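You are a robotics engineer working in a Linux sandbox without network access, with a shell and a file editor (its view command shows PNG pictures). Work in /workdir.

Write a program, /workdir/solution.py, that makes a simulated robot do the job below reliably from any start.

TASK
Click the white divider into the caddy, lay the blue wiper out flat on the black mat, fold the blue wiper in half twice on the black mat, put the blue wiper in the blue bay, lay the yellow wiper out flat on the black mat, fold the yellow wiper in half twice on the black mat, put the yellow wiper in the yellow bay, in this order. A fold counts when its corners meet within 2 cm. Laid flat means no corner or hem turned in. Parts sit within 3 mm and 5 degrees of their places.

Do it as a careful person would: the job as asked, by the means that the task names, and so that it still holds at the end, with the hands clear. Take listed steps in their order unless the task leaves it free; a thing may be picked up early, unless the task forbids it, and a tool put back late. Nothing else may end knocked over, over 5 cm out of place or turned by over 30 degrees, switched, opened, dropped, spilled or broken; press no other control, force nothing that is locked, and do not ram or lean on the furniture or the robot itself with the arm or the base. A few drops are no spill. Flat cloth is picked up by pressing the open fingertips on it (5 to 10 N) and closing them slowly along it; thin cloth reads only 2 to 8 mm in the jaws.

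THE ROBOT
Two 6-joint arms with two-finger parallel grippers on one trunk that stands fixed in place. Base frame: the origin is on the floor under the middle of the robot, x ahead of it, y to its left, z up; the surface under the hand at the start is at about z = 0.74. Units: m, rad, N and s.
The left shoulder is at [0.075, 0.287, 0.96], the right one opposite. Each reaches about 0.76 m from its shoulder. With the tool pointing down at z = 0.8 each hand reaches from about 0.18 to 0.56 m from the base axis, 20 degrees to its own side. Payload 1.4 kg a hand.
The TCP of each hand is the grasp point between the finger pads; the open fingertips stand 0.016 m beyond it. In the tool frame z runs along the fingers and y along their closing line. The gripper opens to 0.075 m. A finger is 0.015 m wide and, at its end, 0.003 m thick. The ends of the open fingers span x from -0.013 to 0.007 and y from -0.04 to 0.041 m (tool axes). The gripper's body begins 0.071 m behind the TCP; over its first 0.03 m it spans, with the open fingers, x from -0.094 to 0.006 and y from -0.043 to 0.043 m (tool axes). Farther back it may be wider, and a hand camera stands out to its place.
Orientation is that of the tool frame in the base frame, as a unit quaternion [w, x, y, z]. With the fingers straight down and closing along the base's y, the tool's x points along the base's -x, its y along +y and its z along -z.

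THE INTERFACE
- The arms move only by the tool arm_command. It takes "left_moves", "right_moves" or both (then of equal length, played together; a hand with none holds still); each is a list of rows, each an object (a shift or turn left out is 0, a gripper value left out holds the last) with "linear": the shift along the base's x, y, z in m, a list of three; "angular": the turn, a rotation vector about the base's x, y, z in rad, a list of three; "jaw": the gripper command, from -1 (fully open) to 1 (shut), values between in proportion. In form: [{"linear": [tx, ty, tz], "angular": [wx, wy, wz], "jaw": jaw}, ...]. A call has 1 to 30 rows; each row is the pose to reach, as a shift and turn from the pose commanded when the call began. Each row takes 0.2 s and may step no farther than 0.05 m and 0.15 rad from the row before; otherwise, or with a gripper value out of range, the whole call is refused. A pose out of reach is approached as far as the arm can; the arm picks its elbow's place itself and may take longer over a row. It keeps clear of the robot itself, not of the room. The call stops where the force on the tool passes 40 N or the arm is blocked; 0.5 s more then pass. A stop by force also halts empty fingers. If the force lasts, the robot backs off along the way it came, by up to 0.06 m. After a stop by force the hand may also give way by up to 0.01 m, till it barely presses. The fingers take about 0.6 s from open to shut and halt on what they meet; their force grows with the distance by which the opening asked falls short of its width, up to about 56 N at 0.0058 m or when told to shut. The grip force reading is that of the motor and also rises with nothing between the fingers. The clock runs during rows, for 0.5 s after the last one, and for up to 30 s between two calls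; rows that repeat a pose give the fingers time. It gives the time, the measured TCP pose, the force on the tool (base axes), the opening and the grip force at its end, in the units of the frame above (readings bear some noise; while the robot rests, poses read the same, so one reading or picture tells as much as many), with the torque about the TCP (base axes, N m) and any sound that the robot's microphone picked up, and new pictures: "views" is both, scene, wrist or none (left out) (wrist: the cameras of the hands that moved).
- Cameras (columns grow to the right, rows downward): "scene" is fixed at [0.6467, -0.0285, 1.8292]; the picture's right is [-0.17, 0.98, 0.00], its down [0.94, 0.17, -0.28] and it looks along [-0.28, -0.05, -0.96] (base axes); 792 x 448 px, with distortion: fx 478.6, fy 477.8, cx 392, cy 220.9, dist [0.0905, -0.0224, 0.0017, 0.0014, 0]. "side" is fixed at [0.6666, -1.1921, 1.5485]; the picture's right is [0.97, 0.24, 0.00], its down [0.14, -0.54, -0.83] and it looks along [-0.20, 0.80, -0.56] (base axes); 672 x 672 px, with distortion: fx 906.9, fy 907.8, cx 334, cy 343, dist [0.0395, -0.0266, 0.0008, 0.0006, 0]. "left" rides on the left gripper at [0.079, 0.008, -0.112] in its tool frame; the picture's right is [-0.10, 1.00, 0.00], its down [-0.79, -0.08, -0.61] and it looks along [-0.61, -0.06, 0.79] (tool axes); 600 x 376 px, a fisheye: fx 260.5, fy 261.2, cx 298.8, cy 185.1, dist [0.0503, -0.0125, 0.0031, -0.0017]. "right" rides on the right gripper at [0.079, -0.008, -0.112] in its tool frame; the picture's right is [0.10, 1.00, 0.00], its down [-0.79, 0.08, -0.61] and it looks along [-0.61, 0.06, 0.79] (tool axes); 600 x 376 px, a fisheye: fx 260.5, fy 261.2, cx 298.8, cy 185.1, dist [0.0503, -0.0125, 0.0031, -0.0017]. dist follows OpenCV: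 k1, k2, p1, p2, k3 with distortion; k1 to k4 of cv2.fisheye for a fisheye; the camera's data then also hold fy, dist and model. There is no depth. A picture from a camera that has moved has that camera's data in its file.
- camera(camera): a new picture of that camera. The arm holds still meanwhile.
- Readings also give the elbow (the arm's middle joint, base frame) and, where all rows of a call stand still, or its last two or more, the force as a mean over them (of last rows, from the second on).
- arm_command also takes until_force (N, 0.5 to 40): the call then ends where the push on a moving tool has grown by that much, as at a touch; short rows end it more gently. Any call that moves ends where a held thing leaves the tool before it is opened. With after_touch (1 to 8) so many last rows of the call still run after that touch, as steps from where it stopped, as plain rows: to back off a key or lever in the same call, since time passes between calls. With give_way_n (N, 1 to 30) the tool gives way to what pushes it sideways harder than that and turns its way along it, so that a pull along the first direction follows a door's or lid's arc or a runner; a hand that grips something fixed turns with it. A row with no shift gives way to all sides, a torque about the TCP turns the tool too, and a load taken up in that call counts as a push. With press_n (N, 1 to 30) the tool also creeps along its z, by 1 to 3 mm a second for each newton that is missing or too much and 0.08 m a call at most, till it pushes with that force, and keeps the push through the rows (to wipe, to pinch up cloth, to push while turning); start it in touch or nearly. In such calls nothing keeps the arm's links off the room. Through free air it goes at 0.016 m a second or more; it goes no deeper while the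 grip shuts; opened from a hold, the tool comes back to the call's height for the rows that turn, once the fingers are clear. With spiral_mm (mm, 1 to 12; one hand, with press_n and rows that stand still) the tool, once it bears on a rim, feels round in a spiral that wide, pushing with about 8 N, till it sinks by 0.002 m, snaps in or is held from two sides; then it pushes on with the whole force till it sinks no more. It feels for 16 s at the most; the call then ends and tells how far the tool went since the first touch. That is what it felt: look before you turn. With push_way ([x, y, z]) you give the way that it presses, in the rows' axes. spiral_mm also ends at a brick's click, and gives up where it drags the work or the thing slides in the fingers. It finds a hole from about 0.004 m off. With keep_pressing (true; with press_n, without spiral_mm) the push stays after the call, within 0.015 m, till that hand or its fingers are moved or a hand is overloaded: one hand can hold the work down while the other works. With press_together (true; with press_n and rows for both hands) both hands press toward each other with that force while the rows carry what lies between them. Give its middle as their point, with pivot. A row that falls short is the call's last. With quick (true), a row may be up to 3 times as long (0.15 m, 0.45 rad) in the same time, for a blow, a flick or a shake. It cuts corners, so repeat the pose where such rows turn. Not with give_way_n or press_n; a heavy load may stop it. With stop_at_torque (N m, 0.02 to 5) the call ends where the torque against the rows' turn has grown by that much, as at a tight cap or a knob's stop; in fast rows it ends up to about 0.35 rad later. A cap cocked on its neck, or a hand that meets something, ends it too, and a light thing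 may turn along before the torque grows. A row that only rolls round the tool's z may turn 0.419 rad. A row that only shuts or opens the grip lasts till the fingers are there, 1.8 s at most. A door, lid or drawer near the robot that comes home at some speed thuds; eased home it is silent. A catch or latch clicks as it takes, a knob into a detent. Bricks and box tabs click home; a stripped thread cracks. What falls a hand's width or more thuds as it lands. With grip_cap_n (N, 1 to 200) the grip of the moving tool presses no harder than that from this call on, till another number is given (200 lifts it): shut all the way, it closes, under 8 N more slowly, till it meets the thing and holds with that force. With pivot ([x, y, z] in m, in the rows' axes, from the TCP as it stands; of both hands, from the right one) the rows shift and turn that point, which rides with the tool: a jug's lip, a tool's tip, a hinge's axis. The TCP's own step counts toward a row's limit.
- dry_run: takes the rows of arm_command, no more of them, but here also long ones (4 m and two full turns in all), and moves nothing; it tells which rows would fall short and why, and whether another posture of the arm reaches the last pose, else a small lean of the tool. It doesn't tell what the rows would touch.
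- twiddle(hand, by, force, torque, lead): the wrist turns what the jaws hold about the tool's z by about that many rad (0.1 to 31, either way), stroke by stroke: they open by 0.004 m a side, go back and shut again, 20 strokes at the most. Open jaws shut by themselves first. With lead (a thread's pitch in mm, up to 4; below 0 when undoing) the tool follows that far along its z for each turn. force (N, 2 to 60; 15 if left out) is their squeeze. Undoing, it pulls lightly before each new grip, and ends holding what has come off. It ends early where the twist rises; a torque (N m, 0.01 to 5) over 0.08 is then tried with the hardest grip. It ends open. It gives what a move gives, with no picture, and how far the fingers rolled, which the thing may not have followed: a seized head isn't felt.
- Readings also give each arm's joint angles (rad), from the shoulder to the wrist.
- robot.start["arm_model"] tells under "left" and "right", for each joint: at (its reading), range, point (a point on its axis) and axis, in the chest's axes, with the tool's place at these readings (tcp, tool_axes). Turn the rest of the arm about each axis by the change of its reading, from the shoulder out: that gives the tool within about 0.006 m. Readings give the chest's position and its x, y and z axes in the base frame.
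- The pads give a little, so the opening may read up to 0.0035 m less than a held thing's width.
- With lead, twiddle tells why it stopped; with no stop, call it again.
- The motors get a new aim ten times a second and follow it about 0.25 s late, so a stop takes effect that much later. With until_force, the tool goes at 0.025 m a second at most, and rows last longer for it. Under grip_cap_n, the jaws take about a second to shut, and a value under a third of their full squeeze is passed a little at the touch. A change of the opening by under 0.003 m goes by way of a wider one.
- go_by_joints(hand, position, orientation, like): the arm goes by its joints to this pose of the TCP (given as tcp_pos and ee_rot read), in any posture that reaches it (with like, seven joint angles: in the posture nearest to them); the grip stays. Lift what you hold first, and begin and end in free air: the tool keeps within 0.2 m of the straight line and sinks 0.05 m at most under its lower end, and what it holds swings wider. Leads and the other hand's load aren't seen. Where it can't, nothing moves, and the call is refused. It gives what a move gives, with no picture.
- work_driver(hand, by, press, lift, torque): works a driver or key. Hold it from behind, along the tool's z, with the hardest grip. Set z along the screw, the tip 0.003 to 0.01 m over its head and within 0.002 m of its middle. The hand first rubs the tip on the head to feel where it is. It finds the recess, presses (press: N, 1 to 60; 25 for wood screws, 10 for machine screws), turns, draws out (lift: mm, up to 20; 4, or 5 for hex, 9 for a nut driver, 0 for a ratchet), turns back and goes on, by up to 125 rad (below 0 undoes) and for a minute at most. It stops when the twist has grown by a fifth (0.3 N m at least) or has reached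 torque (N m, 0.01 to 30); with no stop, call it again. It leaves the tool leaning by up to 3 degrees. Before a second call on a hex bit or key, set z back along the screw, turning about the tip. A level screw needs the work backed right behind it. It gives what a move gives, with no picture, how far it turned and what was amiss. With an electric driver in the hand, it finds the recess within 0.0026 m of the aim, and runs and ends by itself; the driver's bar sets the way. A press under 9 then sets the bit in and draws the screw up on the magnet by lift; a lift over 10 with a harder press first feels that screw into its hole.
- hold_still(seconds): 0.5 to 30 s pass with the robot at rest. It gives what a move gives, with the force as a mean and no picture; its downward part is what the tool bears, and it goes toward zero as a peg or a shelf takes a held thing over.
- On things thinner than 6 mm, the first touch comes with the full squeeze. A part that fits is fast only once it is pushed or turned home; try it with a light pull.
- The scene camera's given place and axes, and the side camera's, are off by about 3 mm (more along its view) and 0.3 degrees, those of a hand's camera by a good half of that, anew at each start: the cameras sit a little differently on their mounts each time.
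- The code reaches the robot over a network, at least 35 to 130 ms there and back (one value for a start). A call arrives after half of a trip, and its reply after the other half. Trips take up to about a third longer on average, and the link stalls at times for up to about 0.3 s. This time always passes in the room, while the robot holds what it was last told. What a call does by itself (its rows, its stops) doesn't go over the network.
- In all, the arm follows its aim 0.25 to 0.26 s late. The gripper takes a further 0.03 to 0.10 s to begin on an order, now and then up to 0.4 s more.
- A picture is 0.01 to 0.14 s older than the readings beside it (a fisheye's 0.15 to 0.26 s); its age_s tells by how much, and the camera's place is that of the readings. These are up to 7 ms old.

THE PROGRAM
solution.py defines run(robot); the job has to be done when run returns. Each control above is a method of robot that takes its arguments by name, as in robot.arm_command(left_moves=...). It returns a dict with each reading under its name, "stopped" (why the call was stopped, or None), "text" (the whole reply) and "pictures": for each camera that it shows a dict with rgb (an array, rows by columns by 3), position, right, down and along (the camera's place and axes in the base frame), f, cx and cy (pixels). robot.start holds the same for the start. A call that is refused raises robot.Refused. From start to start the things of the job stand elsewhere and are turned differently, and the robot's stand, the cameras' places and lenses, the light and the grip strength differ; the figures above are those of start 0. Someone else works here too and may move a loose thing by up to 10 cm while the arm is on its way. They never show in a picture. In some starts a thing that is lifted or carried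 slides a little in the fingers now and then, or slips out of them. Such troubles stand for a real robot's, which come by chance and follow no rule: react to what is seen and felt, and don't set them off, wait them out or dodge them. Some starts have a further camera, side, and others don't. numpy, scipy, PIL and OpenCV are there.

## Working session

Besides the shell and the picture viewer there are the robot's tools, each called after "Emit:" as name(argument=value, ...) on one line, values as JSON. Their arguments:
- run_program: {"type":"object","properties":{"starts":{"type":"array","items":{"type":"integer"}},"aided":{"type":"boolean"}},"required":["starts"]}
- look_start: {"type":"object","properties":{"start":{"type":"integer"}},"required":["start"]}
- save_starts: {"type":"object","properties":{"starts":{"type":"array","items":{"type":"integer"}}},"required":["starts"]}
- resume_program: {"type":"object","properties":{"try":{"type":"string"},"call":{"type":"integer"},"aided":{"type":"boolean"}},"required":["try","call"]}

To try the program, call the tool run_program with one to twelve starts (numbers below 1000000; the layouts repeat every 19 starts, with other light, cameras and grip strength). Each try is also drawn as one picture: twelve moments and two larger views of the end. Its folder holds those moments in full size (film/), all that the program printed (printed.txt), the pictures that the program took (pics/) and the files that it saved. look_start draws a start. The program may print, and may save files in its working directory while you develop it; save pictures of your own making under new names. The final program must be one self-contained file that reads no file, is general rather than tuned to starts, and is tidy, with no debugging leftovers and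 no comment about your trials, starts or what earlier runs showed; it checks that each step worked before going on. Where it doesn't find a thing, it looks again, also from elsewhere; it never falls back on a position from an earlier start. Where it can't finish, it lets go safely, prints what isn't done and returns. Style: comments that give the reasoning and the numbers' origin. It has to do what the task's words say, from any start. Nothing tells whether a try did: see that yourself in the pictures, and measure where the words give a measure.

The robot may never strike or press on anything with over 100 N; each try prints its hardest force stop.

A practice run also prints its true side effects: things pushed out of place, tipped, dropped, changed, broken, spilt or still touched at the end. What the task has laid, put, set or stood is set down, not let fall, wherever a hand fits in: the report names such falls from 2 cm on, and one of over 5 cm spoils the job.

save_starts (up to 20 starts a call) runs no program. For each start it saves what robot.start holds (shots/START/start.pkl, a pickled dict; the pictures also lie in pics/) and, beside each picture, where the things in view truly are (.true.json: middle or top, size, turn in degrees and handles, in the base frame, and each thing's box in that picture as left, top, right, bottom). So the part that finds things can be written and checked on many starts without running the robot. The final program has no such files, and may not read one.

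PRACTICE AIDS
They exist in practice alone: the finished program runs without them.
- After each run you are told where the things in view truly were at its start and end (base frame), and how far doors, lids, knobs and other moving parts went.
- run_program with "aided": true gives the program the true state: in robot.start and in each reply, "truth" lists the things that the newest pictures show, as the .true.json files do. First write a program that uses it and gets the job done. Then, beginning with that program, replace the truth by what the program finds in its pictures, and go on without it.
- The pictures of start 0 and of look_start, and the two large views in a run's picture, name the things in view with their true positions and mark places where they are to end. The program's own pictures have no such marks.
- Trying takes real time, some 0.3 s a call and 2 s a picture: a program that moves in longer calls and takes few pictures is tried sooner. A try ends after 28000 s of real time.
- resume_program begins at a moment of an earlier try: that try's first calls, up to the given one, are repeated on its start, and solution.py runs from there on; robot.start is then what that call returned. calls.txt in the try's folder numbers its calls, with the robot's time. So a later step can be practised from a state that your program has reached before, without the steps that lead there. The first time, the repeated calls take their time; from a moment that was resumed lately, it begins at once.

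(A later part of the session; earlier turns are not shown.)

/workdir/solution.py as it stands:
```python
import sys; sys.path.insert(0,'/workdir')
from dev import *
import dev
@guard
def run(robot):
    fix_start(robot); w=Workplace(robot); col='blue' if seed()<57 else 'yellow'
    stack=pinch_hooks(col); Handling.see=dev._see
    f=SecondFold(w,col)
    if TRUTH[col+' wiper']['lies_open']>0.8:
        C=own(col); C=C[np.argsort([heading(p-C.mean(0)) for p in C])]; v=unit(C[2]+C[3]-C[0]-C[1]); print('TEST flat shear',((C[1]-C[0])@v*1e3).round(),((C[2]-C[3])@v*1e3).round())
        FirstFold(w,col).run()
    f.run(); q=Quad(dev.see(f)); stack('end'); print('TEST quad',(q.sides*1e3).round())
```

View /workdir/tmp/a.png

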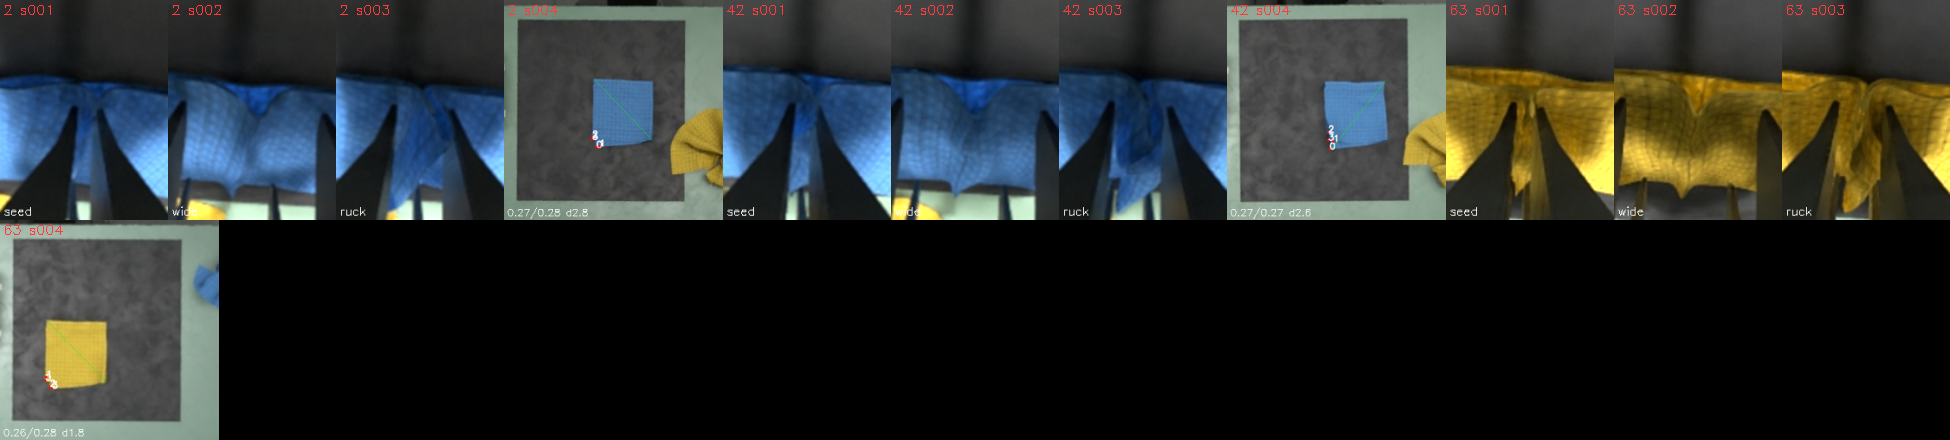

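```bash
cd /workdir; grep -l -i "jog" runs/*/solution.py tmp/80_*.py | tr '\n' ' '; for n in 044 113; do echo "--- $n"; tail -n +4 runs/${n}_*/solution.py | cut -c1-330; done; grep -h "TEST" runs/11[345]_*/log.txt | grep -v still| cut -c1-120 | head -30
```

```text
--- 044
def run(robot):
    a,m=true_arms(robot); name='blue'; h='right'
    for kw in [dict(roll=6),dict(roll=6,more=8),dict(roll=10),dict(roll=6,F=14),dict(roll=3,F=14)]*2+[dict(roll=6,more=8,bite=0.018),dict(roll=6,more=8,bite=0.032)]:
        c,v,u=d_strip(name); u=u*np.sign(u[1]); v=v*np.sign(v[0]); C=own(name); K=at(C[1:3].mean(0),0.745); l=str(kw); kw=dict(kw); b=kw.pop('bite',0.024)
        d_plough(a,h,K+v*b+u*0.016,heading(-v),b+0.014,**kw)
        a.rise([h],0.025,speed=0.05,rest=1,views='wrist'); d_held(a,h,name,l)
        a.play({h:[(a.commanded[h][0]-v*g/2-0.007*UP,a.commanded[h][1],g) for g in(0.003,0.02,0.04,0.04)]}); a.rise([h],0.05,views='wrist'); pairs(name,'   ')
    tipview(a.picture(h))
--- 113
@guard
def run(robot):
    fix_start(robot); w=Workplace(robot); col='blue' if seed()<57 else 'yellow'; a=w.arms
    f=Handling(w,col); f.still_there=lambda *x:True
    O=[0,3,2,1] if col=='blue' else [3,0,1,2]
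    def stack(l):
        C=own(col)[O]; print('TEST',l,'spread %.0f'%(max(norm(p-q) for p in C for q in C)*1e3),((C-C0)*1e3).round().astype(int).tolist(),'top',TRUTH[col+' wiper']['top_z'])
    def pic(l): save(a.picture('right')['rgb'][40:260,170:430]*1.4,l); stack(l)
    e=w.bench.mat-TRUTH['black mat']['top']; C0=own(col)[O][0]; stack('start')
    for ax in(0,1):
        C=own(col)+e
        if ax==0: p=A([C[:,0].max()+0.015,C[:,1].max()+0.008,MAT_Z]); q=A([C[:,0].min()+0.003,p[1],MAT_Z]); R=tool(90,5)
        else: p=A([C[:,0].min()-0.008,C[:,1].min()-0.015,MAT_Z]); q=A([p[0],C[:,1].max()-0.001,MAT_Z]); R=tool(0,5)
        f.touch({'right':(p,R)},0.0,2)
        t,S=a.commanded['right']; a.glide({'right':(t+q-p,S)},speed=0.02,press_n=2,rest=3); pic('pushed')
        a.glide({'right':(t+0.003*UP,S)},speed=0.04); a.rise(['right'],0.05); pic('back')
TEST start spread 37 [[0, 0, 0], [-13, -10, 1], [-35, -12, 0], [-23, -4, 0]] top 0.767
TEST pushed spread 34 [[-4, 1, 0], [-14, -10, 1], [-35, -12, 0], [-23, -4, 0]] top 0.767
TEST back spread 32 [[-3, -2, 0], [-15, -12, 3], [-34, -11, 0], [-24, -5, 0]] top 0.766
TEST pushed spread 32 [[-3, -2, 0], [-15, -10, 5], [-34, -10, 0], [-24, -4, 0]] top 0.766
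TEST back spread 32 [[-3, -2, 0], [-15, -11, 3], [-34, -11, 0], [-24, -4, 0]] top 0.766
TEST start spread 24 [[0, 0, 0], [-14, 4, 2], [-18, 12, 0], [-9, 22, 0]] top 0.762
TEST pushed spread 24 [[0, 0, 0], [-14, 4, 2], [-18, 12, 0], [-9, 22, 0]] top 0.762
TEST back spread 22 [[-1, 0, 0], [-15, 3, 2], [-19, 11, 0], [-9, 21, 0]] top 0.762
TEST pushed spread 19 [[1, 12, 0], [-13, 16, 2], [-17, 17, 0], [-8, 26, 0]] top 0.765
TEST back spread 21 [[2, 6, 0], [-12, 9, 2], [-17, 14, 0], [-8, 23, 0]] top 0.762
TEST start spread 43 [[0, 0, 0], [1, -2, 3], [-14, 0, -3], [20, 27, -2]] top 0.766
TEST pushed spread 38 [[-1, 0, -1], [1, -2, 2], [-14, 0, -4], [10, 29, -3]] top 0.766
TEST back spread 40 [[-1, -1, -1], [0, -3, 2], [-14, 0, -4], [16, 26, -1]] top 0.765
TEST pushed spread 39 [[-2, 16, -2], [0, 17, 1], [-15, 16, -3], [15, 40, 1]] top 0.765
TEST back spread 40 [[1, 11, -3], [2, 10, 0], [-13, 10, -5], [16, 38, -2]] top 0.765
```

```bash
cd /workdir; wc parts/*; cat parts/10_geometry.py parts/20_landmarks.py
```

```text
  132   616  4540 parts/10_geometry.py
   98   739  5015 parts/20_landmarks.py
  328  2059 17186 parts/30_arms.py
  185  1058  9317 parts/40_bench.py
  202  1220 10350 parts/50_divider.py
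  133   880  7282 parts/60_outline.py
  170  1013  8645 parts/70_handling.py
  164  1124  9586 parts/75_flat.py
  117   715  6650 parts/80_fold.py
 1529  9424 78571 total
import itertools
import re

import cv2
import numpy as np
from scipy.ndimage import binary_fill_holes, gaussian_filter1d, maximum_filter1d
from scipy.spatial.transform import Rotation

# ----------------------------------------------------------------------------------------------
# Geometry and cameras. Lengths are in m; headings and tilts are in degrees.
# ----------------------------------------------------------------------------------------------

TABLE_Z = 0.74  # from the robot's description
UP = np.array([0.0, 0.0, 1.0])
norm = np.linalg.norm


class Trouble(Exception):
    """A step could not be done."""


def need(result, otherwise):
    """Pass a result on, or end the step where there is none."""
    if result is None or result is False or result is np.False_:
        raise Trouble(otherwise)
    return result


def listed(item):
    return item if isinstance(item, list) else [item]


def wrap(angle, period=360):
    return (angle + period / 2) % period - period / 2


def heading(v):
    return np.degrees(np.arctan2(v[1], v[0]))


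def toward(angle):
    return np.array([np.cos(np.radians(angle)), np.sin(np.radians(angle)), 0.0])


def spun(v, angle):
    return Rotation.from_euler("z", angle, degrees=True).apply(v)


def unit(v):
    return np.asarray(v, float) / (norm(v) + 1e-12)


def at(point, z):
    return np.array([point[0], point[1], z])


def mix(a, b, share):
    return a + (b - a) * share


def rectangle(middle, length, width, angle):
    """Corners, anticlockwise, of a level rectangle whose length lies along the heading."""
    u, v = toward(angle) * length / 2, toward(angle + 90) * width / 2
    return middle + np.array([-u - v, u - v, u + v, v - u])


def depth_inside(polygon, points):
    """How far each point lies inside a convex anticlockwise polygon (below 0: outside)."""
    a = np.asarray(polygon)[:, :2]
    along = np.roll(a, -1, axis=0) - a
    inward = np.column_stack([-along[:, 1], along[:, 0]]) / norm(along, axis=1)[:, None]
    return (np.asarray(points)[..., :2] @ inward.T - (a * inward).sum(1)).min(-1)


def project(cam, points):
    """Pixels of points in the base frame, by OpenCV's two lens models."""
    d = np.asarray(points, float) - cam["position"]
    x, y, z = d @ cam["right"], d @ cam["down"], d @ cam["along"]
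    k = cam.get("dist", np.zeros(5))
    if cam.get("model") == "fisheye":
        r = np.hypot(x, y) + 1e-12
        t = np.arctan2(r, z)
        t2 = t * t
        s = t * (1 + t2 * (k[0] + t2 * (k[1] + t2 * (k[2] + t2 * k[3])))) / r
        u, v = x * s, y * s
    else:
        a, b = x / z, y / z
        r2 = a * a + b * b
        s = 1 + r2 * (k[0] + r2 * (k[1] + r2 * k[4]))
        u = a * s + 2 * k[2] * a * b + k[3] * (r2 + 2 * a * a)
        v = b * s + k[2] * (r2 + 2 * b * b) + 2 * k[3] * a * b
    return np.stack([cam["f"] * u + cam["cx"], cam.get("fy", cam["f"]) * v + cam["cy"]], -1)


def sample(image, pixels):
    pixels = pixels.astype(np.float32)
    return cv2.remap(image, pixels[..., 0], pixels[..., 1], cv2.INTER_LINEAR)


def displaced(cam, error, pivot):
    """The camera turned by the rotation vector error[:3] about pivot and shifted by error[3:]."""
    turn = Rotation.from_rotvec(error[:3]).as_matrix()
    axes = {name: turn @ cam[name] for name in ("right", "down", "along")}
    return dict(cam, position=pivot + turn @ (cam["position"] - pivot) + error[3:], **axes)


class TopView:
    """A picture redrawn on a level plane: rows run along the base's x, columns along its y."""

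    def __init__(self, cam, low, high, z, pitch):
        self.low, self.z, self.pitch = np.asarray(low[:2], float), z, pitch
        self.points = self.grid(low, high, z, pitch)
        pixels = project(cam, self.points)
        self.rgb = sample(cam["rgb"].astype(np.float32), pixels)
        self.seen = sample(cam["clear"].astype(np.float32), pixels) > 0.99
        self.seen &= (self.points - cam["position"]) @ cam["along"] > 0

    @staticmethod
    def grid(low, high, z, pitch):
        x, y = np.meshgrid(np.arange(low[0], high[0], pitch), np.arange(low[1], high[1], pitch),
                           indexing="ij")
        return np.stack([x, y, np.full_like(x, z)], -1)

    def place(self, cells):
        """Base-frame points of OpenCV (column, row) cells."""
        xy = self.low + np.reshape(cells, (-1, 2))[:, ::-1] * self.pitch
        return np.column_stack([xy, np.full(len(xy), self.z)])

    def cell(self, points):
        return ((np.asarray(points)[..., :2] - self.low) / self.pitch)[..., ::-1]


# ----------------------------------------------------------------------------------------------
# Straight edges as landmarks. The hand is truly some degrees and millimetres from where it is
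# read, so its camera is located by the borders of the mat, the table top and the bay labels.
# ----------------------------------------------------------------------------------------------

GREEN_EDGE, LABEL_EDGE = 0, 1  # what lies on an edge's bright side


def greenish(rgb, in_glare=0.02):
    """Where the table top shows. Ratios of channels stay the same in shade, but pale in glare."""
    log = np.log(rgb + 6)
    green = log[..., 1] - (log[..., 0] + log[..., 2]) / 2  # table about 0.2, grey things 0
    least = np.interp(rgb[..., 1], [130, 200], [0.08, in_glare])
    return (green > least) & (np.abs(log[..., 0] - log[..., 2] + 0.08) < 0.42)


def coloured(rgb):
    """Where something is strongly blue or yellow."""
    return np.abs(np.log((rgb[..., 0] + 6) / (rgb[..., 2] + 6))) > 0.55


def edge_points(polygon, bright_inside, kind, step):
    """Rows of (point, direction to the bright side, kind) round an anticlockwise polygon."""
    rows = []
    for a, b in zip(polygon, np.roll(polygon, -1, axis=0)):
        along = unit(b - a)
        bright = np.cross(UP, along) * (1 if bright_inside else -1)
        rows += [[*(a + along * s), *bright, kind]
                 for s in np.arange(step, norm(b - a) - step / 2, step)]
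    return np.array(rows)


def edge_layers(cam):
    """Brightness, is table green, is strongly coloured, is not hidden."""
    rgb = cv2.GaussianBlur(cam["rgb"].astype(np.float32), (0, 0), 0.7)
    soft = cv2.GaussianBlur(rgb, (0, 0), 1.0)
    return np.dstack([rgb.max(-1), greenish(soft), coloured(soft), cam["clear"]])


def match_edges(cam, layers, edges, reach):
    """Seek each edge point up to reach pixels across its edge: indices, pixels, normals."""
    points, bright = edges[:, :3], edges[:, 3:6]
    pixel = project(cam, points)
    along = project(cam, points + 0.001 * np.cross(bright, UP)) - pixel
    normal = along[:, ::-1] * [-1, 1] / (norm(along, axis=1)[:, None] + 1e-12)
    per_mm = ((project(cam, points + 0.001 * bright) - pixel) * normal).sum(1)
    normal *= np.sign(per_mm)[:, None]
    shown = ((pixel > 3) & (pixel < np.array(layers.shape[1::-1]) - 4)).all(1)
    ahead = (points - cam["position"]) @ cam["along"] > 0.02
    index = np.flatnonzero(shown & ahead & (np.abs(per_mm) > 0.1))
    if not len(index):
        return index, pixel[index], normal[index]
    steps = np.arange(-reach - 4, reach + 4.01, 0.5)
    line = sample(layers, pixel[index, None] + steps[:, None] * normal[index, None])
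    k = 7  # the two sides are read 3.5 pixels from the edge, outside the lens's blur
    steps, here, light, dark = steps[k:-k], line[:, k:-k], line[:, 2 * k:], line[:, :-2 * k]
    slope = line[:, k + 1:1 - k, 0] - line[:, k - 1:-1 - k, 0]
    good = (light[..., 3] > 0.99) & (dark[..., 3] > 0.99) & (dark[..., 1:3] < 0.5).all(-1)
    good &= light[..., 0] + 4 > 1.2 * (dark[..., 0] + 4)
    label = (light[..., 2] > 0.5) | (light[..., 0] > 200)  # coloured, or bleached by glare
    good &= np.where(edges[index, 6, None] == GREEN_EDGE, light[..., 1] > 0.5, label)
    good[:, 1:-1] &= (slope[:, 1:-1] >= slope[:, :-2]) & (slope[:, 1:-1] > slope[:, 2:])
    good[:, [0, -1]] = False
    score = good * slope / (here[..., 0] + 10) * np.exp(-0.5 * (steps / reach) ** 2)
    row = np.flatnonzero(score.max(1) > 0.03)
    peak, index = score.argmax(1)[row], index[row]
    a, b, c = (slope[row, peak + i] for i in (-1, 0, 1))
    offset = steps[peak] + 0.25 * (a - c) / (a - 2 * b + c - 1e-9)
    return index, pixel[index] + offset[:, None] * normal[index], normal[index]


def fit_edges(cam_of, layers, edges, guess, spread, reaches):
    """Robustly fit the parameters x of cam_of(x), narrowing the search from round to round.

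    spread is the covariance of the guess. Gives x, the information that the picture alone
    holds about x, and the indices of the edge points that fit within a pixel.
    """
    x, prior = guess.copy(), np.linalg.inv(spread)
    for reach in reaches:
        index, pixel, normal = match_edges(cam_of(x), layers, edges, reach)
        if len(index) < 6:
            return guess, np.zeros_like(prior), index[:0]

        def miss(v):
            return ((project(cam_of(v), edges[index, :3]) - pixel) * normal).sum(1)

        now, step = miss(x), np.zeros(len(x))
        slope = np.column_stack([(miss(x + 1e-4 * e) - now) / 1e-4 for e in np.eye(len(x))])
        for scale in reach / np.array([2, 3, 5, 7, 7]):
            left = now + slope @ step
            weight = 1 / (1 + (left / scale) ** 2) / (2 * scale) ** 2
            information = slope.T @ (slope * weight[:, None])
            step -= np.linalg.solve(information + prior,
                                    slope.T @ (weight * left) + prior @ (x + step - guess))
        x = x + step
    return x, information, index[np.abs(miss(x)) < 1]
```

```bash
cd /workdir; cat parts/30_arms.py parts/40_bench.py
```

```text
# ----------------------------------------------------------------------------------------------
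# The arms. A pose is (place of the fingertips, orientation of the tool).
# ----------------------------------------------------------------------------------------------

HANDS = ("left", "right")
SIDE = {"left": 1, "right": -1}
TIP = np.array([-0.003, 0.0, 0.016])  # middle of the fingers' ends, from the TCP, in tool axes
OPEN = 0.075
POINT_DOWN = Rotation.from_matrix(np.diag([-1.0, 1.0, -1.0]))
# Link lengths and joint ranges, read off robot.start["arm_model"].
SHOULDER_OUT, SHOULDER_Z, UPPER_ARM, FOREARM, WRIST_LINK = 0.02, 0.96, 0.264, 0.2522, 0.074
WRIST_FROM_TCP = np.array([-0.0442, 0.0, -0.1665])
MOST_TWIST = 104  # the wrist rolls by 118 degrees either way; leaning the tool uses up the rest
# The hand's camera hangs under a tool that leans outward: at this tilt it clears the table by 2 cm.
LOW_TILT = 38
TRAVEL_Z = TABLE_Z + 0.075  # the divider and a crumpled wiper stand up to 66 mm high


def tool(yaw, tilt=0.0):
    """Fingers down, closing across the heading yaw, their tips leaning that way by tilt."""
    return Rotation.from_euler("ZY", [yaw, -tilt], degrees=True) * POINT_DOWN


def yaw_and_tilt(turn):
    across, fingers = turn.as_matrix().T[1:]
    yaw = wrap(heading(across) - 90)
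    return yaw, np.degrees(np.arctan2(fingers @ toward(yaw), -fingers[2]))


def hands_apart(poses):
    """Whether two grippers keep clear, each taken as 6 cm balls round body, camera and wrist."""
    balls = np.array([(-0.055, 0, -0.09), (0, 0, -0.09), (0.06, 0, -0.115), WRIST_FROM_TCP])
    one, other = (tip + turn.apply(balls - TIP) for tip, turn in poses)
    return norm(one[:, None] - other, axis=-1).min() > 0.12


class Hand:
    """One arm's reach, and what its camera has shown about the error of its readings."""

    # The error (rotation vector, shift) is taken as offsets of the six joints, plus the scene
    # camera's own offset, plus a part that changes over a hand's width, plus the gears' play.
    JOINT_SPREAD = np.radians([1.5, 2.5, 3.5, 4.0, 1.5, 2.5]) ** 2
    FRAME_SPREAD = np.diag([0.006] * 3 + [0.006] * 3) ** 2
    LOCAL_SPREAD = np.diag([0.005] * 3 + [0.002] * 3) ** 2
    PLAY_SPREAD = np.diag([0.003] * 3 + [0.0015] * 3) ** 2

    def __init__(self, name, start):
        self.name = name
        self.base = at(start["arm_model"][name]["point"][0], SHOULDER_Z)
        self.sightings, self.weights = [], []

    def posture(self, tip, turn):
        """Inverse kinematics: least room to a joint's end (rad), the joints' axes and places."""
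        axes = turn.as_matrix()
        wrist = tip + axes @ (WRIST_FROM_TCP - TIP)
        out = unit(at(wrist - self.base, 0))
        across = np.array([-out[1], out[0], 0.0])
        pitch = np.arctan2(axes[:, 2] @ out, axes[2, 2]) % (2 * np.pi)
        shoulder = self.base + SHOULDER_OUT * out
        knuckle = wrist - WRIST_LINK * (np.sin(pitch) * out + np.cos(pitch) * UP)
        span = knuckle - shoulder
        cosine = (span @ span - UPPER_ARM ** 2 - FOREARM ** 2) / (2 * UPPER_ARM * FOREARM)
        bend = np.arccos(min(max(cosine, -1), 1))
        lift = np.arctan2(span @ out, span[2]) - np.arctan2(FOREARM * np.sin(bend),
                                                            UPPER_ARM + FOREARM * np.cos(bend))
        elbow = shoulder + UPPER_ARM * (np.sin(lift) * out + np.cos(lift) * UP)
        swing = np.sin(pitch) * UP - np.cos(pitch) * out
        # The elbow reads 0.24 rad when straight; it is kept 0.3 rad short of that singularity.
        room = min(bend - 0.3, 2.814 - bend, 2.059 - lift, 1.535 + lift,
                   1.535 - abs(pitch - lift - bend - 0.24),
                   2.059 - np.arccos(min(max(-axes[:, 0] @ swing, -1), 1)))
        return (room, np.array([UP, across, across, across, swing, axes[:, 2]]),
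                np.array([self.base, shoulder, elbow, knuckle, wrist, wrist]))

    def bearing(self, point):
        return heading(point - self.base)

    def least_tilt(self, tip, yaw, least=0):
        """The least tilt with which the fingertips reach a place, or None."""
        if self.bearing(tip) * SIDE[self.name] < -57:
            return None  # farther across, the forearm would meet the trunk
        if abs(yaw - self.bearing(tip)) > MOST_TWIST:
            return None
        most = min(80, LOW_TILT + 250 * max(tip[2] - TABLE_Z - 0.01, 0))
        error = self.error(tip, tool(yaw, least))
        read_tip, undo = tip - error[3:], Rotation.from_rotvec(-error[:3])
        for tilt in np.arange(min(least, most), most + 1, 2):
            if self.posture(read_tip, undo * tool(yaw, tilt))[0] > 0.13:
                return tilt
        return None

    def pose(self, tip, yaw, least=0):
        tilt = self.least_tilt(tip, yaw, least)
        return tip, tool(yaw, max(least, LOW_TILT) if tilt is None else tilt)

    def leaning(self, tip, turn):
        """The pose with its fingertips leant outward just as far as the reach needs."""
        axis = toward(self.bearing(tip) - 90)
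        for angle in np.radians(np.arange(0, 62, 2)):
            pose = tip, Rotation.from_rotvec(angle * axis) * turn
            if self.posture(*self.corrected(pose, -1))[0] > 0.13:
                break
        return pose

    def _features(self, tip, turn):
        _, axes, places = self.posture(tip, turn)
        jacobian = np.hstack([axes, np.cross(axes, tip - places)]).T
        return jacobian, np.concatenate([tip / 0.12, turn.as_matrix().ravel() / 1.2])

    def _kinship(self, a, b):
        near = np.exp(-0.5 * np.sum((a[1] - b[1]) ** 2))
        return (a[0] * self.JOINT_SPREAD) @ b[0].T + self.FRAME_SPREAD + near * self.LOCAL_SPREAD

    def error(self, tip, turn):
        """The expected error of the readings at a pose (Gaussian process regression)."""
        if not self.sightings:
            return np.zeros(6)
        here = self._features(tip, turn)
        error = sum(self._kinship(here, s[0]) @ w for s, w in zip(self.sightings, self.weights))
        # The play stays as last seen so long as the hand has hardly moved.
        still = np.exp(-0.5 * np.sum((here[1] - self.sightings[-1][0][1]) ** 2) / 0.6 ** 2)
        return error + still * self.PLAY_SPREAD @ self.weights[-1]

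    def learn(self, tip, turn, error, spread):
        self.sightings = self.sightings[-19:] + [(self._features(tip, turn), error, spread)]
        matrix = np.block([[self._kinship(a[0], b[0]) + (a is b) * (a[2] + self.PLAY_SPREAD)
                            for b in self.sightings] for a in self.sightings])
        errors = np.concatenate([s[1] for s in self.sightings])
        self.weights = np.linalg.solve(matrix, errors).reshape(-1, 6)

    def corrected(self, pose, sign):
        """From a read pose to the true one (sign 1), or back (sign -1)."""
        error = sign * self.error(*pose)
        return pose[0] + error[3:], Rotation.from_rotvec(error[:3]) * pose[1]


class Arms:
    """Moves the hands to true poses and gives pictures with true camera places."""

    def __init__(self, robot):
        self.robot, self.reply = robot, robot.start
        self.hand = {name: Hand(name, robot.start) for name in HANDS}
        self.commanded = {name: self.read(name) for name in HANDS}
        self.landmarks = self.grey_patch = None
        self.tint = {}

    def read(self, name):
        w, x, y, z = self.reply[name + "_ee_rot"]
        turn = Rotation.from_quat([x, y, z, w])
        return self.reply[name + "_tcp_pos"] + turn.apply(TIP), turn

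    def where(self, name):
        return self.hand[name].corrected(self.read(name), 1)

    def gap(self, name):
        return self.reply[name + "_finger_gap"]

    def squeeze(self, name):
        return self.reply[name + "_grasp_force"]

    def heard(self):
        return self.reply["text"].partition("heard:")[2].partition("\n")[0]

    def push(self, name):
        """How hard the hand bears on what is under it."""
        return self.reply.get(name + "_mean force", self.reply[name + "_force"])[2]

    def play(self, rows, views=None, **options):
        """Play each hand's rows of (fingertips, orientation, opening), given as they are read.

        Tells whether all of them were reached.
        """
        if "press_n" in options:
            options["push_way"] = [0, 0, -1]  # along leaning fingers it would skid
        while all(rows.values()):
            call = dict(options)
            for name in rows:
                tip, turn = self.commanded[name]
                moves = call[name + "_moves"] = []
                for to, to_turn, gap in rows[name][:30]:
                    shift = to - to_turn.apply(TIP) - tip + turn.apply(TIP)
                    moves.append({"linear": shift.tolist(),
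                                  "angular": (to_turn * turn.inv()).as_rotvec().tolist()})
                    if gap is not None:
                        moves[-1]["jaw"] = float(np.clip(1 - 2 * gap / OPEN, -1, 1))
                    self.commanded[name] = to, to_turn
                if views and len(rows[name]) <= 30:
                    call["views"] = views
            self.reply = self.robot.arm_command(**call)
            text = self.reply["text"]
            short = bool(self.reply["stopped"]) or "out of reach" in text
            if short or "press_n" in options:
                self.settle(rows)
            # Cloth that only settles in the jaws stops a call too; the caller checks its grip.
            stirred = re.search(r"stopped in row (\d+).*left the tool", text)
            if short and not stirred:
                return False
            rows = {name: r[int(stirred[1]) if stirred else 30:] for name, r in rows.items()}
            if stirred and all(rows.values()):  # the arm was behind its rows when it stopped
                bridge = self.rows_through({name: r[0][:2] for name, r in rows.items()}, 0.2, None)
                rows = {name: bridge[name][:-1] + rows[name] for name in rows}
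        return True

    def rows_through(self, ways, speed, gap):
        rows, last = {name: [] for name in ways}, dict(self.commanded)
        gaps = gap if isinstance(gap, dict) else dict.fromkeys(ways, gap)
        for stage in zip(*map(listed, ways.values())):
            goal = dict(zip(ways, stage))
            shift = {name: goal[name][0] - last[name][0] for name in ways}
            swing = {name: (goal[name][1] * last[name][1].inv()).as_rotvec() for name in ways}
            # A row lasts 0.2 s and may turn 0.15 rad.
            count = max(int(max(norm(shift[name]) / (0.2 * speed), norm(swing[name]) / 0.12))
                        for name in ways) + 1
            for name, share in itertools.product(ways, np.arange(1, count + 1) / count):
                rows[name].append((last[name][0] + share * shift[name],
                                   Rotation.from_rotvec(share * swing[name]) * last[name][1],
                                   gaps[name]))
            last = goal
        return rows

    def move(self, ways, **options):
        """Move hands together through true poses: ways holds a pose or a list for each hand."""
        return self.glide({name: [self.hand[name].corrected(pose, -1) for pose in listed(way)]
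                           for name, way in ways.items()}, **options)

    def glide(self, ways, speed=0.15, gap=None, rest=0, **options):
        """The same for poses as they are read; rest rows at the end let the arm catch up."""
        rows = self.rows_through(ways, speed, gap)
        if options.get("views"):
            rest = max(rest, 3)  # the arm and the picture are each a quarter of a second late
        return self.play({name: r + r[-1:] * rest for name, r in rows.items()}, **options)

    def travel(self, goals, **options):
        """Go to poses in arcs round the shoulders, high enough to pass over everything."""
        ways = {}
        for name, (goal, goal_turn) in goals.items():
            hand, ends = self.hand[name], (self.where(name), (goal, goal_turn))
            floor = TRAVEL_Z if norm((goal - ends[0][0])[:2]) > 0.03 else 0
            ends = np.array([(hand.bearing(tip), norm((tip - hand.base)[:2]), max(tip[2], floor),
                              *yaw_and_tilt(turn)) for tip, turn in ends])
            ends[:, 3] = ends[:, 0] + np.clip(wrap(ends[:, 3] - ends[:, 0]), -MOST_TWIST, MOST_TWIST)
            ways[name] = [hand.leaning(at(hand.base + radius * toward(bearing), z), tool(yaw, tilt))
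                          for bearing, radius, z, yaw, tilt in np.linspace(*ends, 5)]
            ways[name].append((goal, goal_turn))
        done = self.move(ways, speed=0.22, rest=1, **options)
        self.settle(goals)
        return done

    def untangle(self, name, tip, turn):
        """Let the robot find its own way to a pose, where a straight one has failed."""
        try:
            self.reply = self.robot.go_by_joints(hand=name, position=(tip - turn.apply(TIP)).tolist(),
                                                 orientation=np.roll(turn.as_quat(), 1).tolist())
        except self.robot.Refused as refusal:
            print(f"The {name} arm finds no way: {refusal}")
        self.settle([name])

    def stay(self, names, gaps, **options):
        """Hold the pose for one row for each opening in gaps (None leaves the fingers be)."""
        return self.play({name: [(*self.commanded[name], gap) for gap in gaps] for name in names},
                         **options)

    def rise(self, names, height, **options):
        """Lift straight up, leaning the tool only where the reach needs it."""
        poses = {name: self.where(name) for name in names}
        done = self.move({name: self.hand[name].leaning(tip + height * UP, turn)
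                          for name, (tip, turn) in poses.items()}, **options)
        self.settle(names)
        return done

    def settle(self, names):
        """In free air the arm rests where it is told: this sheds what pressing left unknown."""
        self.commanded.update({name: self.read(name) for name in names})

    def picture(self, camera):
        """The picture that came with the last move, or a new one, without its colour cast."""
        cam = self.reply["pictures"].pop(camera, None)
        cam = dict(cam or self.robot.camera(camera=camera)["pictures"][camera])
        cam["clear"] = np.ones(cam["rgb"].shape[:2], bool)
        if camera in HANDS:
            cam["clear"] = clear_of_gripper(cam, *self.read(camera), self.gap(camera))
        if camera not in self.tint and self.grey_patch is not None:
            seen = sample(cam["rgb"] * cam["clear"][..., None], project(cam, self.grey_patch))
            grey = seen[(seen.min(-1) > 25) & (seen.min(-1) > 0.7 * seen.max(-1))]
            if len(grey) > 400:
                self.tint[camera] = np.float32(grey.mean() / grey.mean(0))
        cam["rgb"] = cam["rgb"] * self.tint.get(camera, np.ones(3, np.float32))
        return cam

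    def look(self, name, landmarks=None):
        """A picture of the hand's camera at its true place; the hand learns from it."""
        cam, hand, (tip, turn) = self.picture(name), self.hand[name], self.read(name)
        guess = hand.error(tip, turn)
        edges = (landmarks or self.landmarks)(displaced(cam, guess, tip)["position"])
        # Unseen, the hand may be 6 degrees (30 pixels) off; later, a degree or two.
        angle, shift, reaches = 0.06, 0.012, (30, 20, 10, 5, 3, 3)
        if len(hand.sightings) > 1:
            angle, shift, reaches = 0.015, 0.006, (12, 7, 4, 3)
        error, information, fitted = fit_edges(lambda x: displaced(cam, x, tip), edge_layers(cam),
                                               edges, guess,
                                               np.diag([angle] * 3 + [shift] * 3) ** 2, reaches)
        if len(fitted) >= 35:
            hand.learn(tip, turn, error, np.linalg.inv(information / 2 + np.eye(6) * 100))
        cam["located"] = len(fitted) >= 100
        if not cam["located"]:
            error = hand.error(tip, turn)
        cam["hand"] = tip + error[3:], Rotation.from_rotvec(error[:3]) * turn
        return displaced(cam, error, tip)


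def clear_of_gripper(cam, tip, turn, gap):
    """The pixels of a hand's camera that lie inside its image circle and beside the gripper."""
    g = gap / 2
    # Hulls, in tool axes, that just cover a finger and the gripper's body in the picture.
    finger = np.array([(0.004, g - 0.001, 0.018), (0.004, g + 0.005, 0.018),
                       (0.008, g + 0.013, -0.03), (0.012, g + 0.021, -0.068),
                       (0.004, g + 0.02, -0.082), (-0.055, g - 0.002, -0.068),
                       (0.008, g - 0.001, -0.068)])
    body = [(0.008, s * y, z) for s in (1, -1)
            for y, z in ((0.044, -0.071), (0, -0.071), (0.04, -0.095), (0.03, -0.125))]
    clear = np.zeros(cam["rgb"].shape[:2], np.uint8)
    cv2.circle(clear, (round(cam["cx"]), round(cam["cy"])), clear.shape[1] // 2 - 2, 1, -1)
    for solid in (finger, finger * [1, -1, 1], body):
        pixels = project(cam, tip + turn.apply(solid - TIP))
        cv2.fillConvexPoly(clear, cv2.convexHull(pixels.astype(np.int32)), 0)
    return clear > 0


# ----------------------------------------------------------------------------------------------
# The rigid things on the bench. Their sizes were measured on the parts themselves.
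# ----------------------------------------------------------------------------------------------

MAT_SIZE, MAT_Z = (0.43, 0.40), TABLE_Z + 0.003
CADDY_SIZE, CADDY_FLOOR_Z, CADDY_RIM_Z = (0.374, 0.184), TABLE_Z + 0.004, TABLE_Z + 0.036
LABEL_SIZE, LABEL_Z, BAY_OFFSET = (0.15, 0.15), TABLE_Z + 0.007, 0.096  # one on each bay's floor
BENCH_LOW, BENCH_HIGH = (0.1, -0.85), (1.0, 0.8)  # a little more than the two arms can reach
PARKED = {name: (np.array([0.11, 0.57 * SIDE[name], 0.93]), tool(65 * SIDE[name]))
          for name in HANDS}  # beside the robot, where no arm hides the bench


def seek(view, score, angles):
    """Place, heading and value of the best match of a pattern of rectangles.

    score(mean) gives the pattern's value at each cell, where mean(image, size, ahead, aside)
    is the image's mean over a rectangle that lies so far from the cell in the pattern's axes.
    """
    def mean(image, size, ahead=0.0, aside=0.0):
        cells = int(np.hypot(abs(ahead) + size[0] / 2, abs(aside) + size[1] / 2) / view.pitch) + 1
        x, y = np.mgrid[-cells:cells + 1, -cells:cells + 1] * view.pitch
        c, s, _ = toward(angle)
        inside = np.minimum(size[0] / 2 - np.abs(c * x + s * y - ahead),
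                            size[1] / 2 - np.abs(c * y - s * x - aside))
        kernel = np.clip(inside / view.pitch + 0.5, 0, 1)
        return cv2.filter2D(image.astype(np.float32), -1, kernel / kernel.sum())

    best = (None, None, -np.inf)
    for angle in angles:
        value = score(mean)
        cell = np.unravel_index(value.argmax(), value.shape)
        if value[cell] > best[2]:
            best = (view.points[cell], float(angle), float(value[cell]))
    return best


def morph(mask, operation, cells):
    disc = cv2.getStructuringElement(cv2.MORPH_ELLIPSE, (2 * cells + 1,) * 2)
    return cv2.morphologyEx(mask.astype(np.uint8), operation, disc) > 0


def fit_level(cam, edges, middle, reaches=(6, 4, 3, 2)):
    """How far edges must be shifted and turned about middle to fit, and how many then do."""
    def cam_of(x):
        return displaced(cam, -np.array([0, 0, x[2], x[0], x[1], 0]), middle + at(x, 0))

    x, _, fitted = fit_edges(cam_of, edge_layers(cam), edges, np.zeros(3),
                             np.diag([0.02, 0.02, 0.1]) ** 2, reaches)
    return at(x, 0), np.degrees(x[2]), fitted


class Bench:
    """Where the table top, the mat and the caddy are."""

    def __init__(self, cam):
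        view = TopView(cam, BENCH_LOW, BENCH_HIGH, MAT_Z, 0.005)
        green = morph(greenish(view.rgb, 0.06) & view.seen, cv2.MORPH_OPEN, 2)
        if green.sum() * view.pitch ** 2 < 0.1:
            raise Trouble("the table top is not in view")
        dark = (view.rgb.max(-1) < 0.65 * np.median(view.rgb[green, 1])) & view.seen
        dark = np.where(coloured(view.rgb), 0.7, dark)  # a wiper may be lying on it
        rim = np.add(MAT_SIZE, 0.1)
        middle, angle, _ = seek(view, lambda mean: mean(dark, MAT_SIZE) + 2 * mean(green, rim)
                                - 2 * mean(green, MAT_SIZE), range(-90, 90, 3))
        shift, turn, fitted = fit_level(cam, self._mat_edges(middle, angle), middle)
        if len(fitted) < 80:  # of about 200 points round the mat
            raise Trouble("the mat is not in view")
        self.mat, self.mat_angle = middle + shift, angle + turn
        self.mat_outline = rectangle(self.mat, *MAT_SIZE, self.mat_angle)
        self.table, table_edges = self._table(cam, view.points, green)
        self.fixed_edges = np.vstack([self._mat_edges(self.mat, self.mat_angle), *table_edges])
        self.caddy = self.caddy_angle = None

    @staticmethod
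    def _mat_edges(middle, angle):
        return edge_points(rectangle(middle, *MAT_SIZE, angle), False, GREEN_EDGE, 0.008)

    @staticmethod
    def _table(cam, points, green):
        """The outline of the table that the robot faces, and those of its sides that show."""
        spans = [values[counts > 0.25 * counts.max()][[0, -1]] for values, counts in
                 ((points[:, 0, 0], green.sum(1)), (points[0, :, 1], green.sum(0)))]
        outline = rectangle(at(np.mean(spans, 1), TABLE_Z), *np.ptp(spans, axis=1), 0)
        edges, sides = edge_points(outline, True, GREEN_EDGE, 0.015), []
        for quarter in range(4):
            side = edges[edges[:, 3:6] @ toward(90 * quarter) > 0.9]
            pivot = side[:, :3].mean(0)
            shift, turn, fitted = fit_level(cam, side, pivot)
            spin = Rotation.from_euler("z", turn, degrees=True)
            side[:, :3] = pivot + shift + spin.apply(side[:, :3] - pivot)
            if len(fitted) >= 20:
                sides.append(side[fitted.min():fitted.max() + 1])
        return outline, sides

    @staticmethod
    def caddy_edges(middle, angle, eye):
        """The caddy's outline and its labels' borders, so far as the walls let eye see them."""
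        middle = at(middle, LABEL_Z)
        walls = edge_points(rectangle(middle, *CADDY_SIZE, angle), False, GREEN_EDGE, 0.008)
        from_outside = ((eye - walls[:, :3]) * walls[:, 3:6]).sum(1) > 0
        walls[:, 2] = np.where(from_outside, TABLE_Z, CADDY_RIM_Z)
        labels = np.vstack([edge_points(rectangle(middle + s * BAY_OFFSET * toward(angle),
                                                  *LABEL_SIZE, angle), True, LABEL_EDGE, 0.005)
                            for s in (1, -1)])
        at_rim = mix(labels[:, :3], eye, (CADDY_RIM_Z - LABEL_Z) / (eye[2] - LABEL_Z))
        in_sight = depth_inside(rectangle(middle, *CADDY_SIZE, angle), at_rim) > 0.007
        return np.vstack([walls, labels[in_sight]])

    def find_caddy(self, cam):
        """The caddy is a frame of dark walls round two labels; it heads to the yellow one."""
        view = TopView(cam, BENCH_LOW, BENCH_HIGH, mix(TABLE_Z, CADDY_RIM_Z, 0.5), 0.005)
        light = np.log(view.rgb.max(-1) + 20)
        light[~view.seen] = np.median(light[view.seen])
        length, width = CADDY_SIZE

        def frame(mean):
            def wall(size, ahead, aside):
                inner, on, outer = (mean(light, size, ahead + d * np.sign(ahead),
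                                         aside + d * np.sign(aside)) for d in (-0.04, -0.004, 0.02))
                return np.clip(np.minimum(inner, outer) - on, 0, 0.5)
            return sum(wall((0.008, 0.12), s * length / 2, 0) + wall((0.3, 0.008), 0, s * width / 2)
                       for s in (1, -1)) / 2

        middle, angle, value = seek(view, frame, range(-90, 90, 3))
        if value < 0.6:  # four plain walls give 1
            raise Trouble("the caddy is not in view")
        middle = at(middle, CADDY_FLOOR_Z)
        shift, turn, _ = fit_level(cam, self.caddy_edges(middle, angle, cam["position"]), middle)
        middle, angle = middle + shift, angle + turn
        warmth = (view.rgb[..., 0] - view.rgb[..., 2]) * np.sign((view.points - middle)
                                                                 @ toward(angle))
        if warmth[depth_inside(rectangle(middle, *CADDY_SIZE, angle), view.points) > 0].sum() < 0:
            angle = wrap(angle + 180)
        self.caddy, self.caddy_angle = middle, angle

    def caddy_outline(self):
        return rectangle(self.caddy, *CADDY_SIZE, self.caddy_angle)

    def bay(self, colour):
        return self.caddy + toward(self.caddy_angle) * BAY_OFFSET * (-1 if colour == "blue" else 1)

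    def ground(self, point):
        return MAT_Z if depth_inside(self.mat_outline, point) > 0 else TABLE_Z

    def caddy_landmarks(self, eye):
        return self.caddy_edges(self.caddy, self.caddy_angle, eye)

    def landmarks(self, eye):
        return np.vstack([self.fixed_edges, self.caddy_landmarks(eye)])


class Workplace:
    """The arms together with what they know of the bench."""

    def __init__(self, robot):
        self.arms = Arms(robot)
        self.bench = Bench(self.overview())
        self.arms.grey_patch = TopView.grid(self.bench.mat - 0.14, self.bench.mat + 0.14, MAT_Z,
                                            0.005)
        cam = self.overview()  # now without its colour cast
        self.bench = Bench(cam)
        self.bench.find_caddy(cam)
        self.arms.landmarks = self.bench.landmarks

    def park(self, names=HANDS, views=None):
        away = {name: PARKED[name] for name in names
                if norm(self.arms.where(name)[0] - PARKED[name][0]) > 0.05}
        if away and not self.arms.travel(away, views=views):
            for name, pose in away.items():
                if not self.arms.travel({name: pose}):
                    self.arms.untangle(name, *pose)

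    def overview(self):
        self.park(views="scene")
        return self.arms.picture("scene")

    def viewpoints(self, name):
        """Pictures in which to seek a thing: the scene camera's, then a hand's from high up."""
        yield self.overview()
        for yaw in (0, -45 * SIDE[name], 30 * SIDE[name]):
            tip = at(self.arms.hand[name].base + 0.3 * toward(yaw), TABLE_Z + 0.2)
            self.arms.travel({name: (tip, tool(yaw))}, gap=OPEN, views="wrist")
            yield self.arms.look(name)
```

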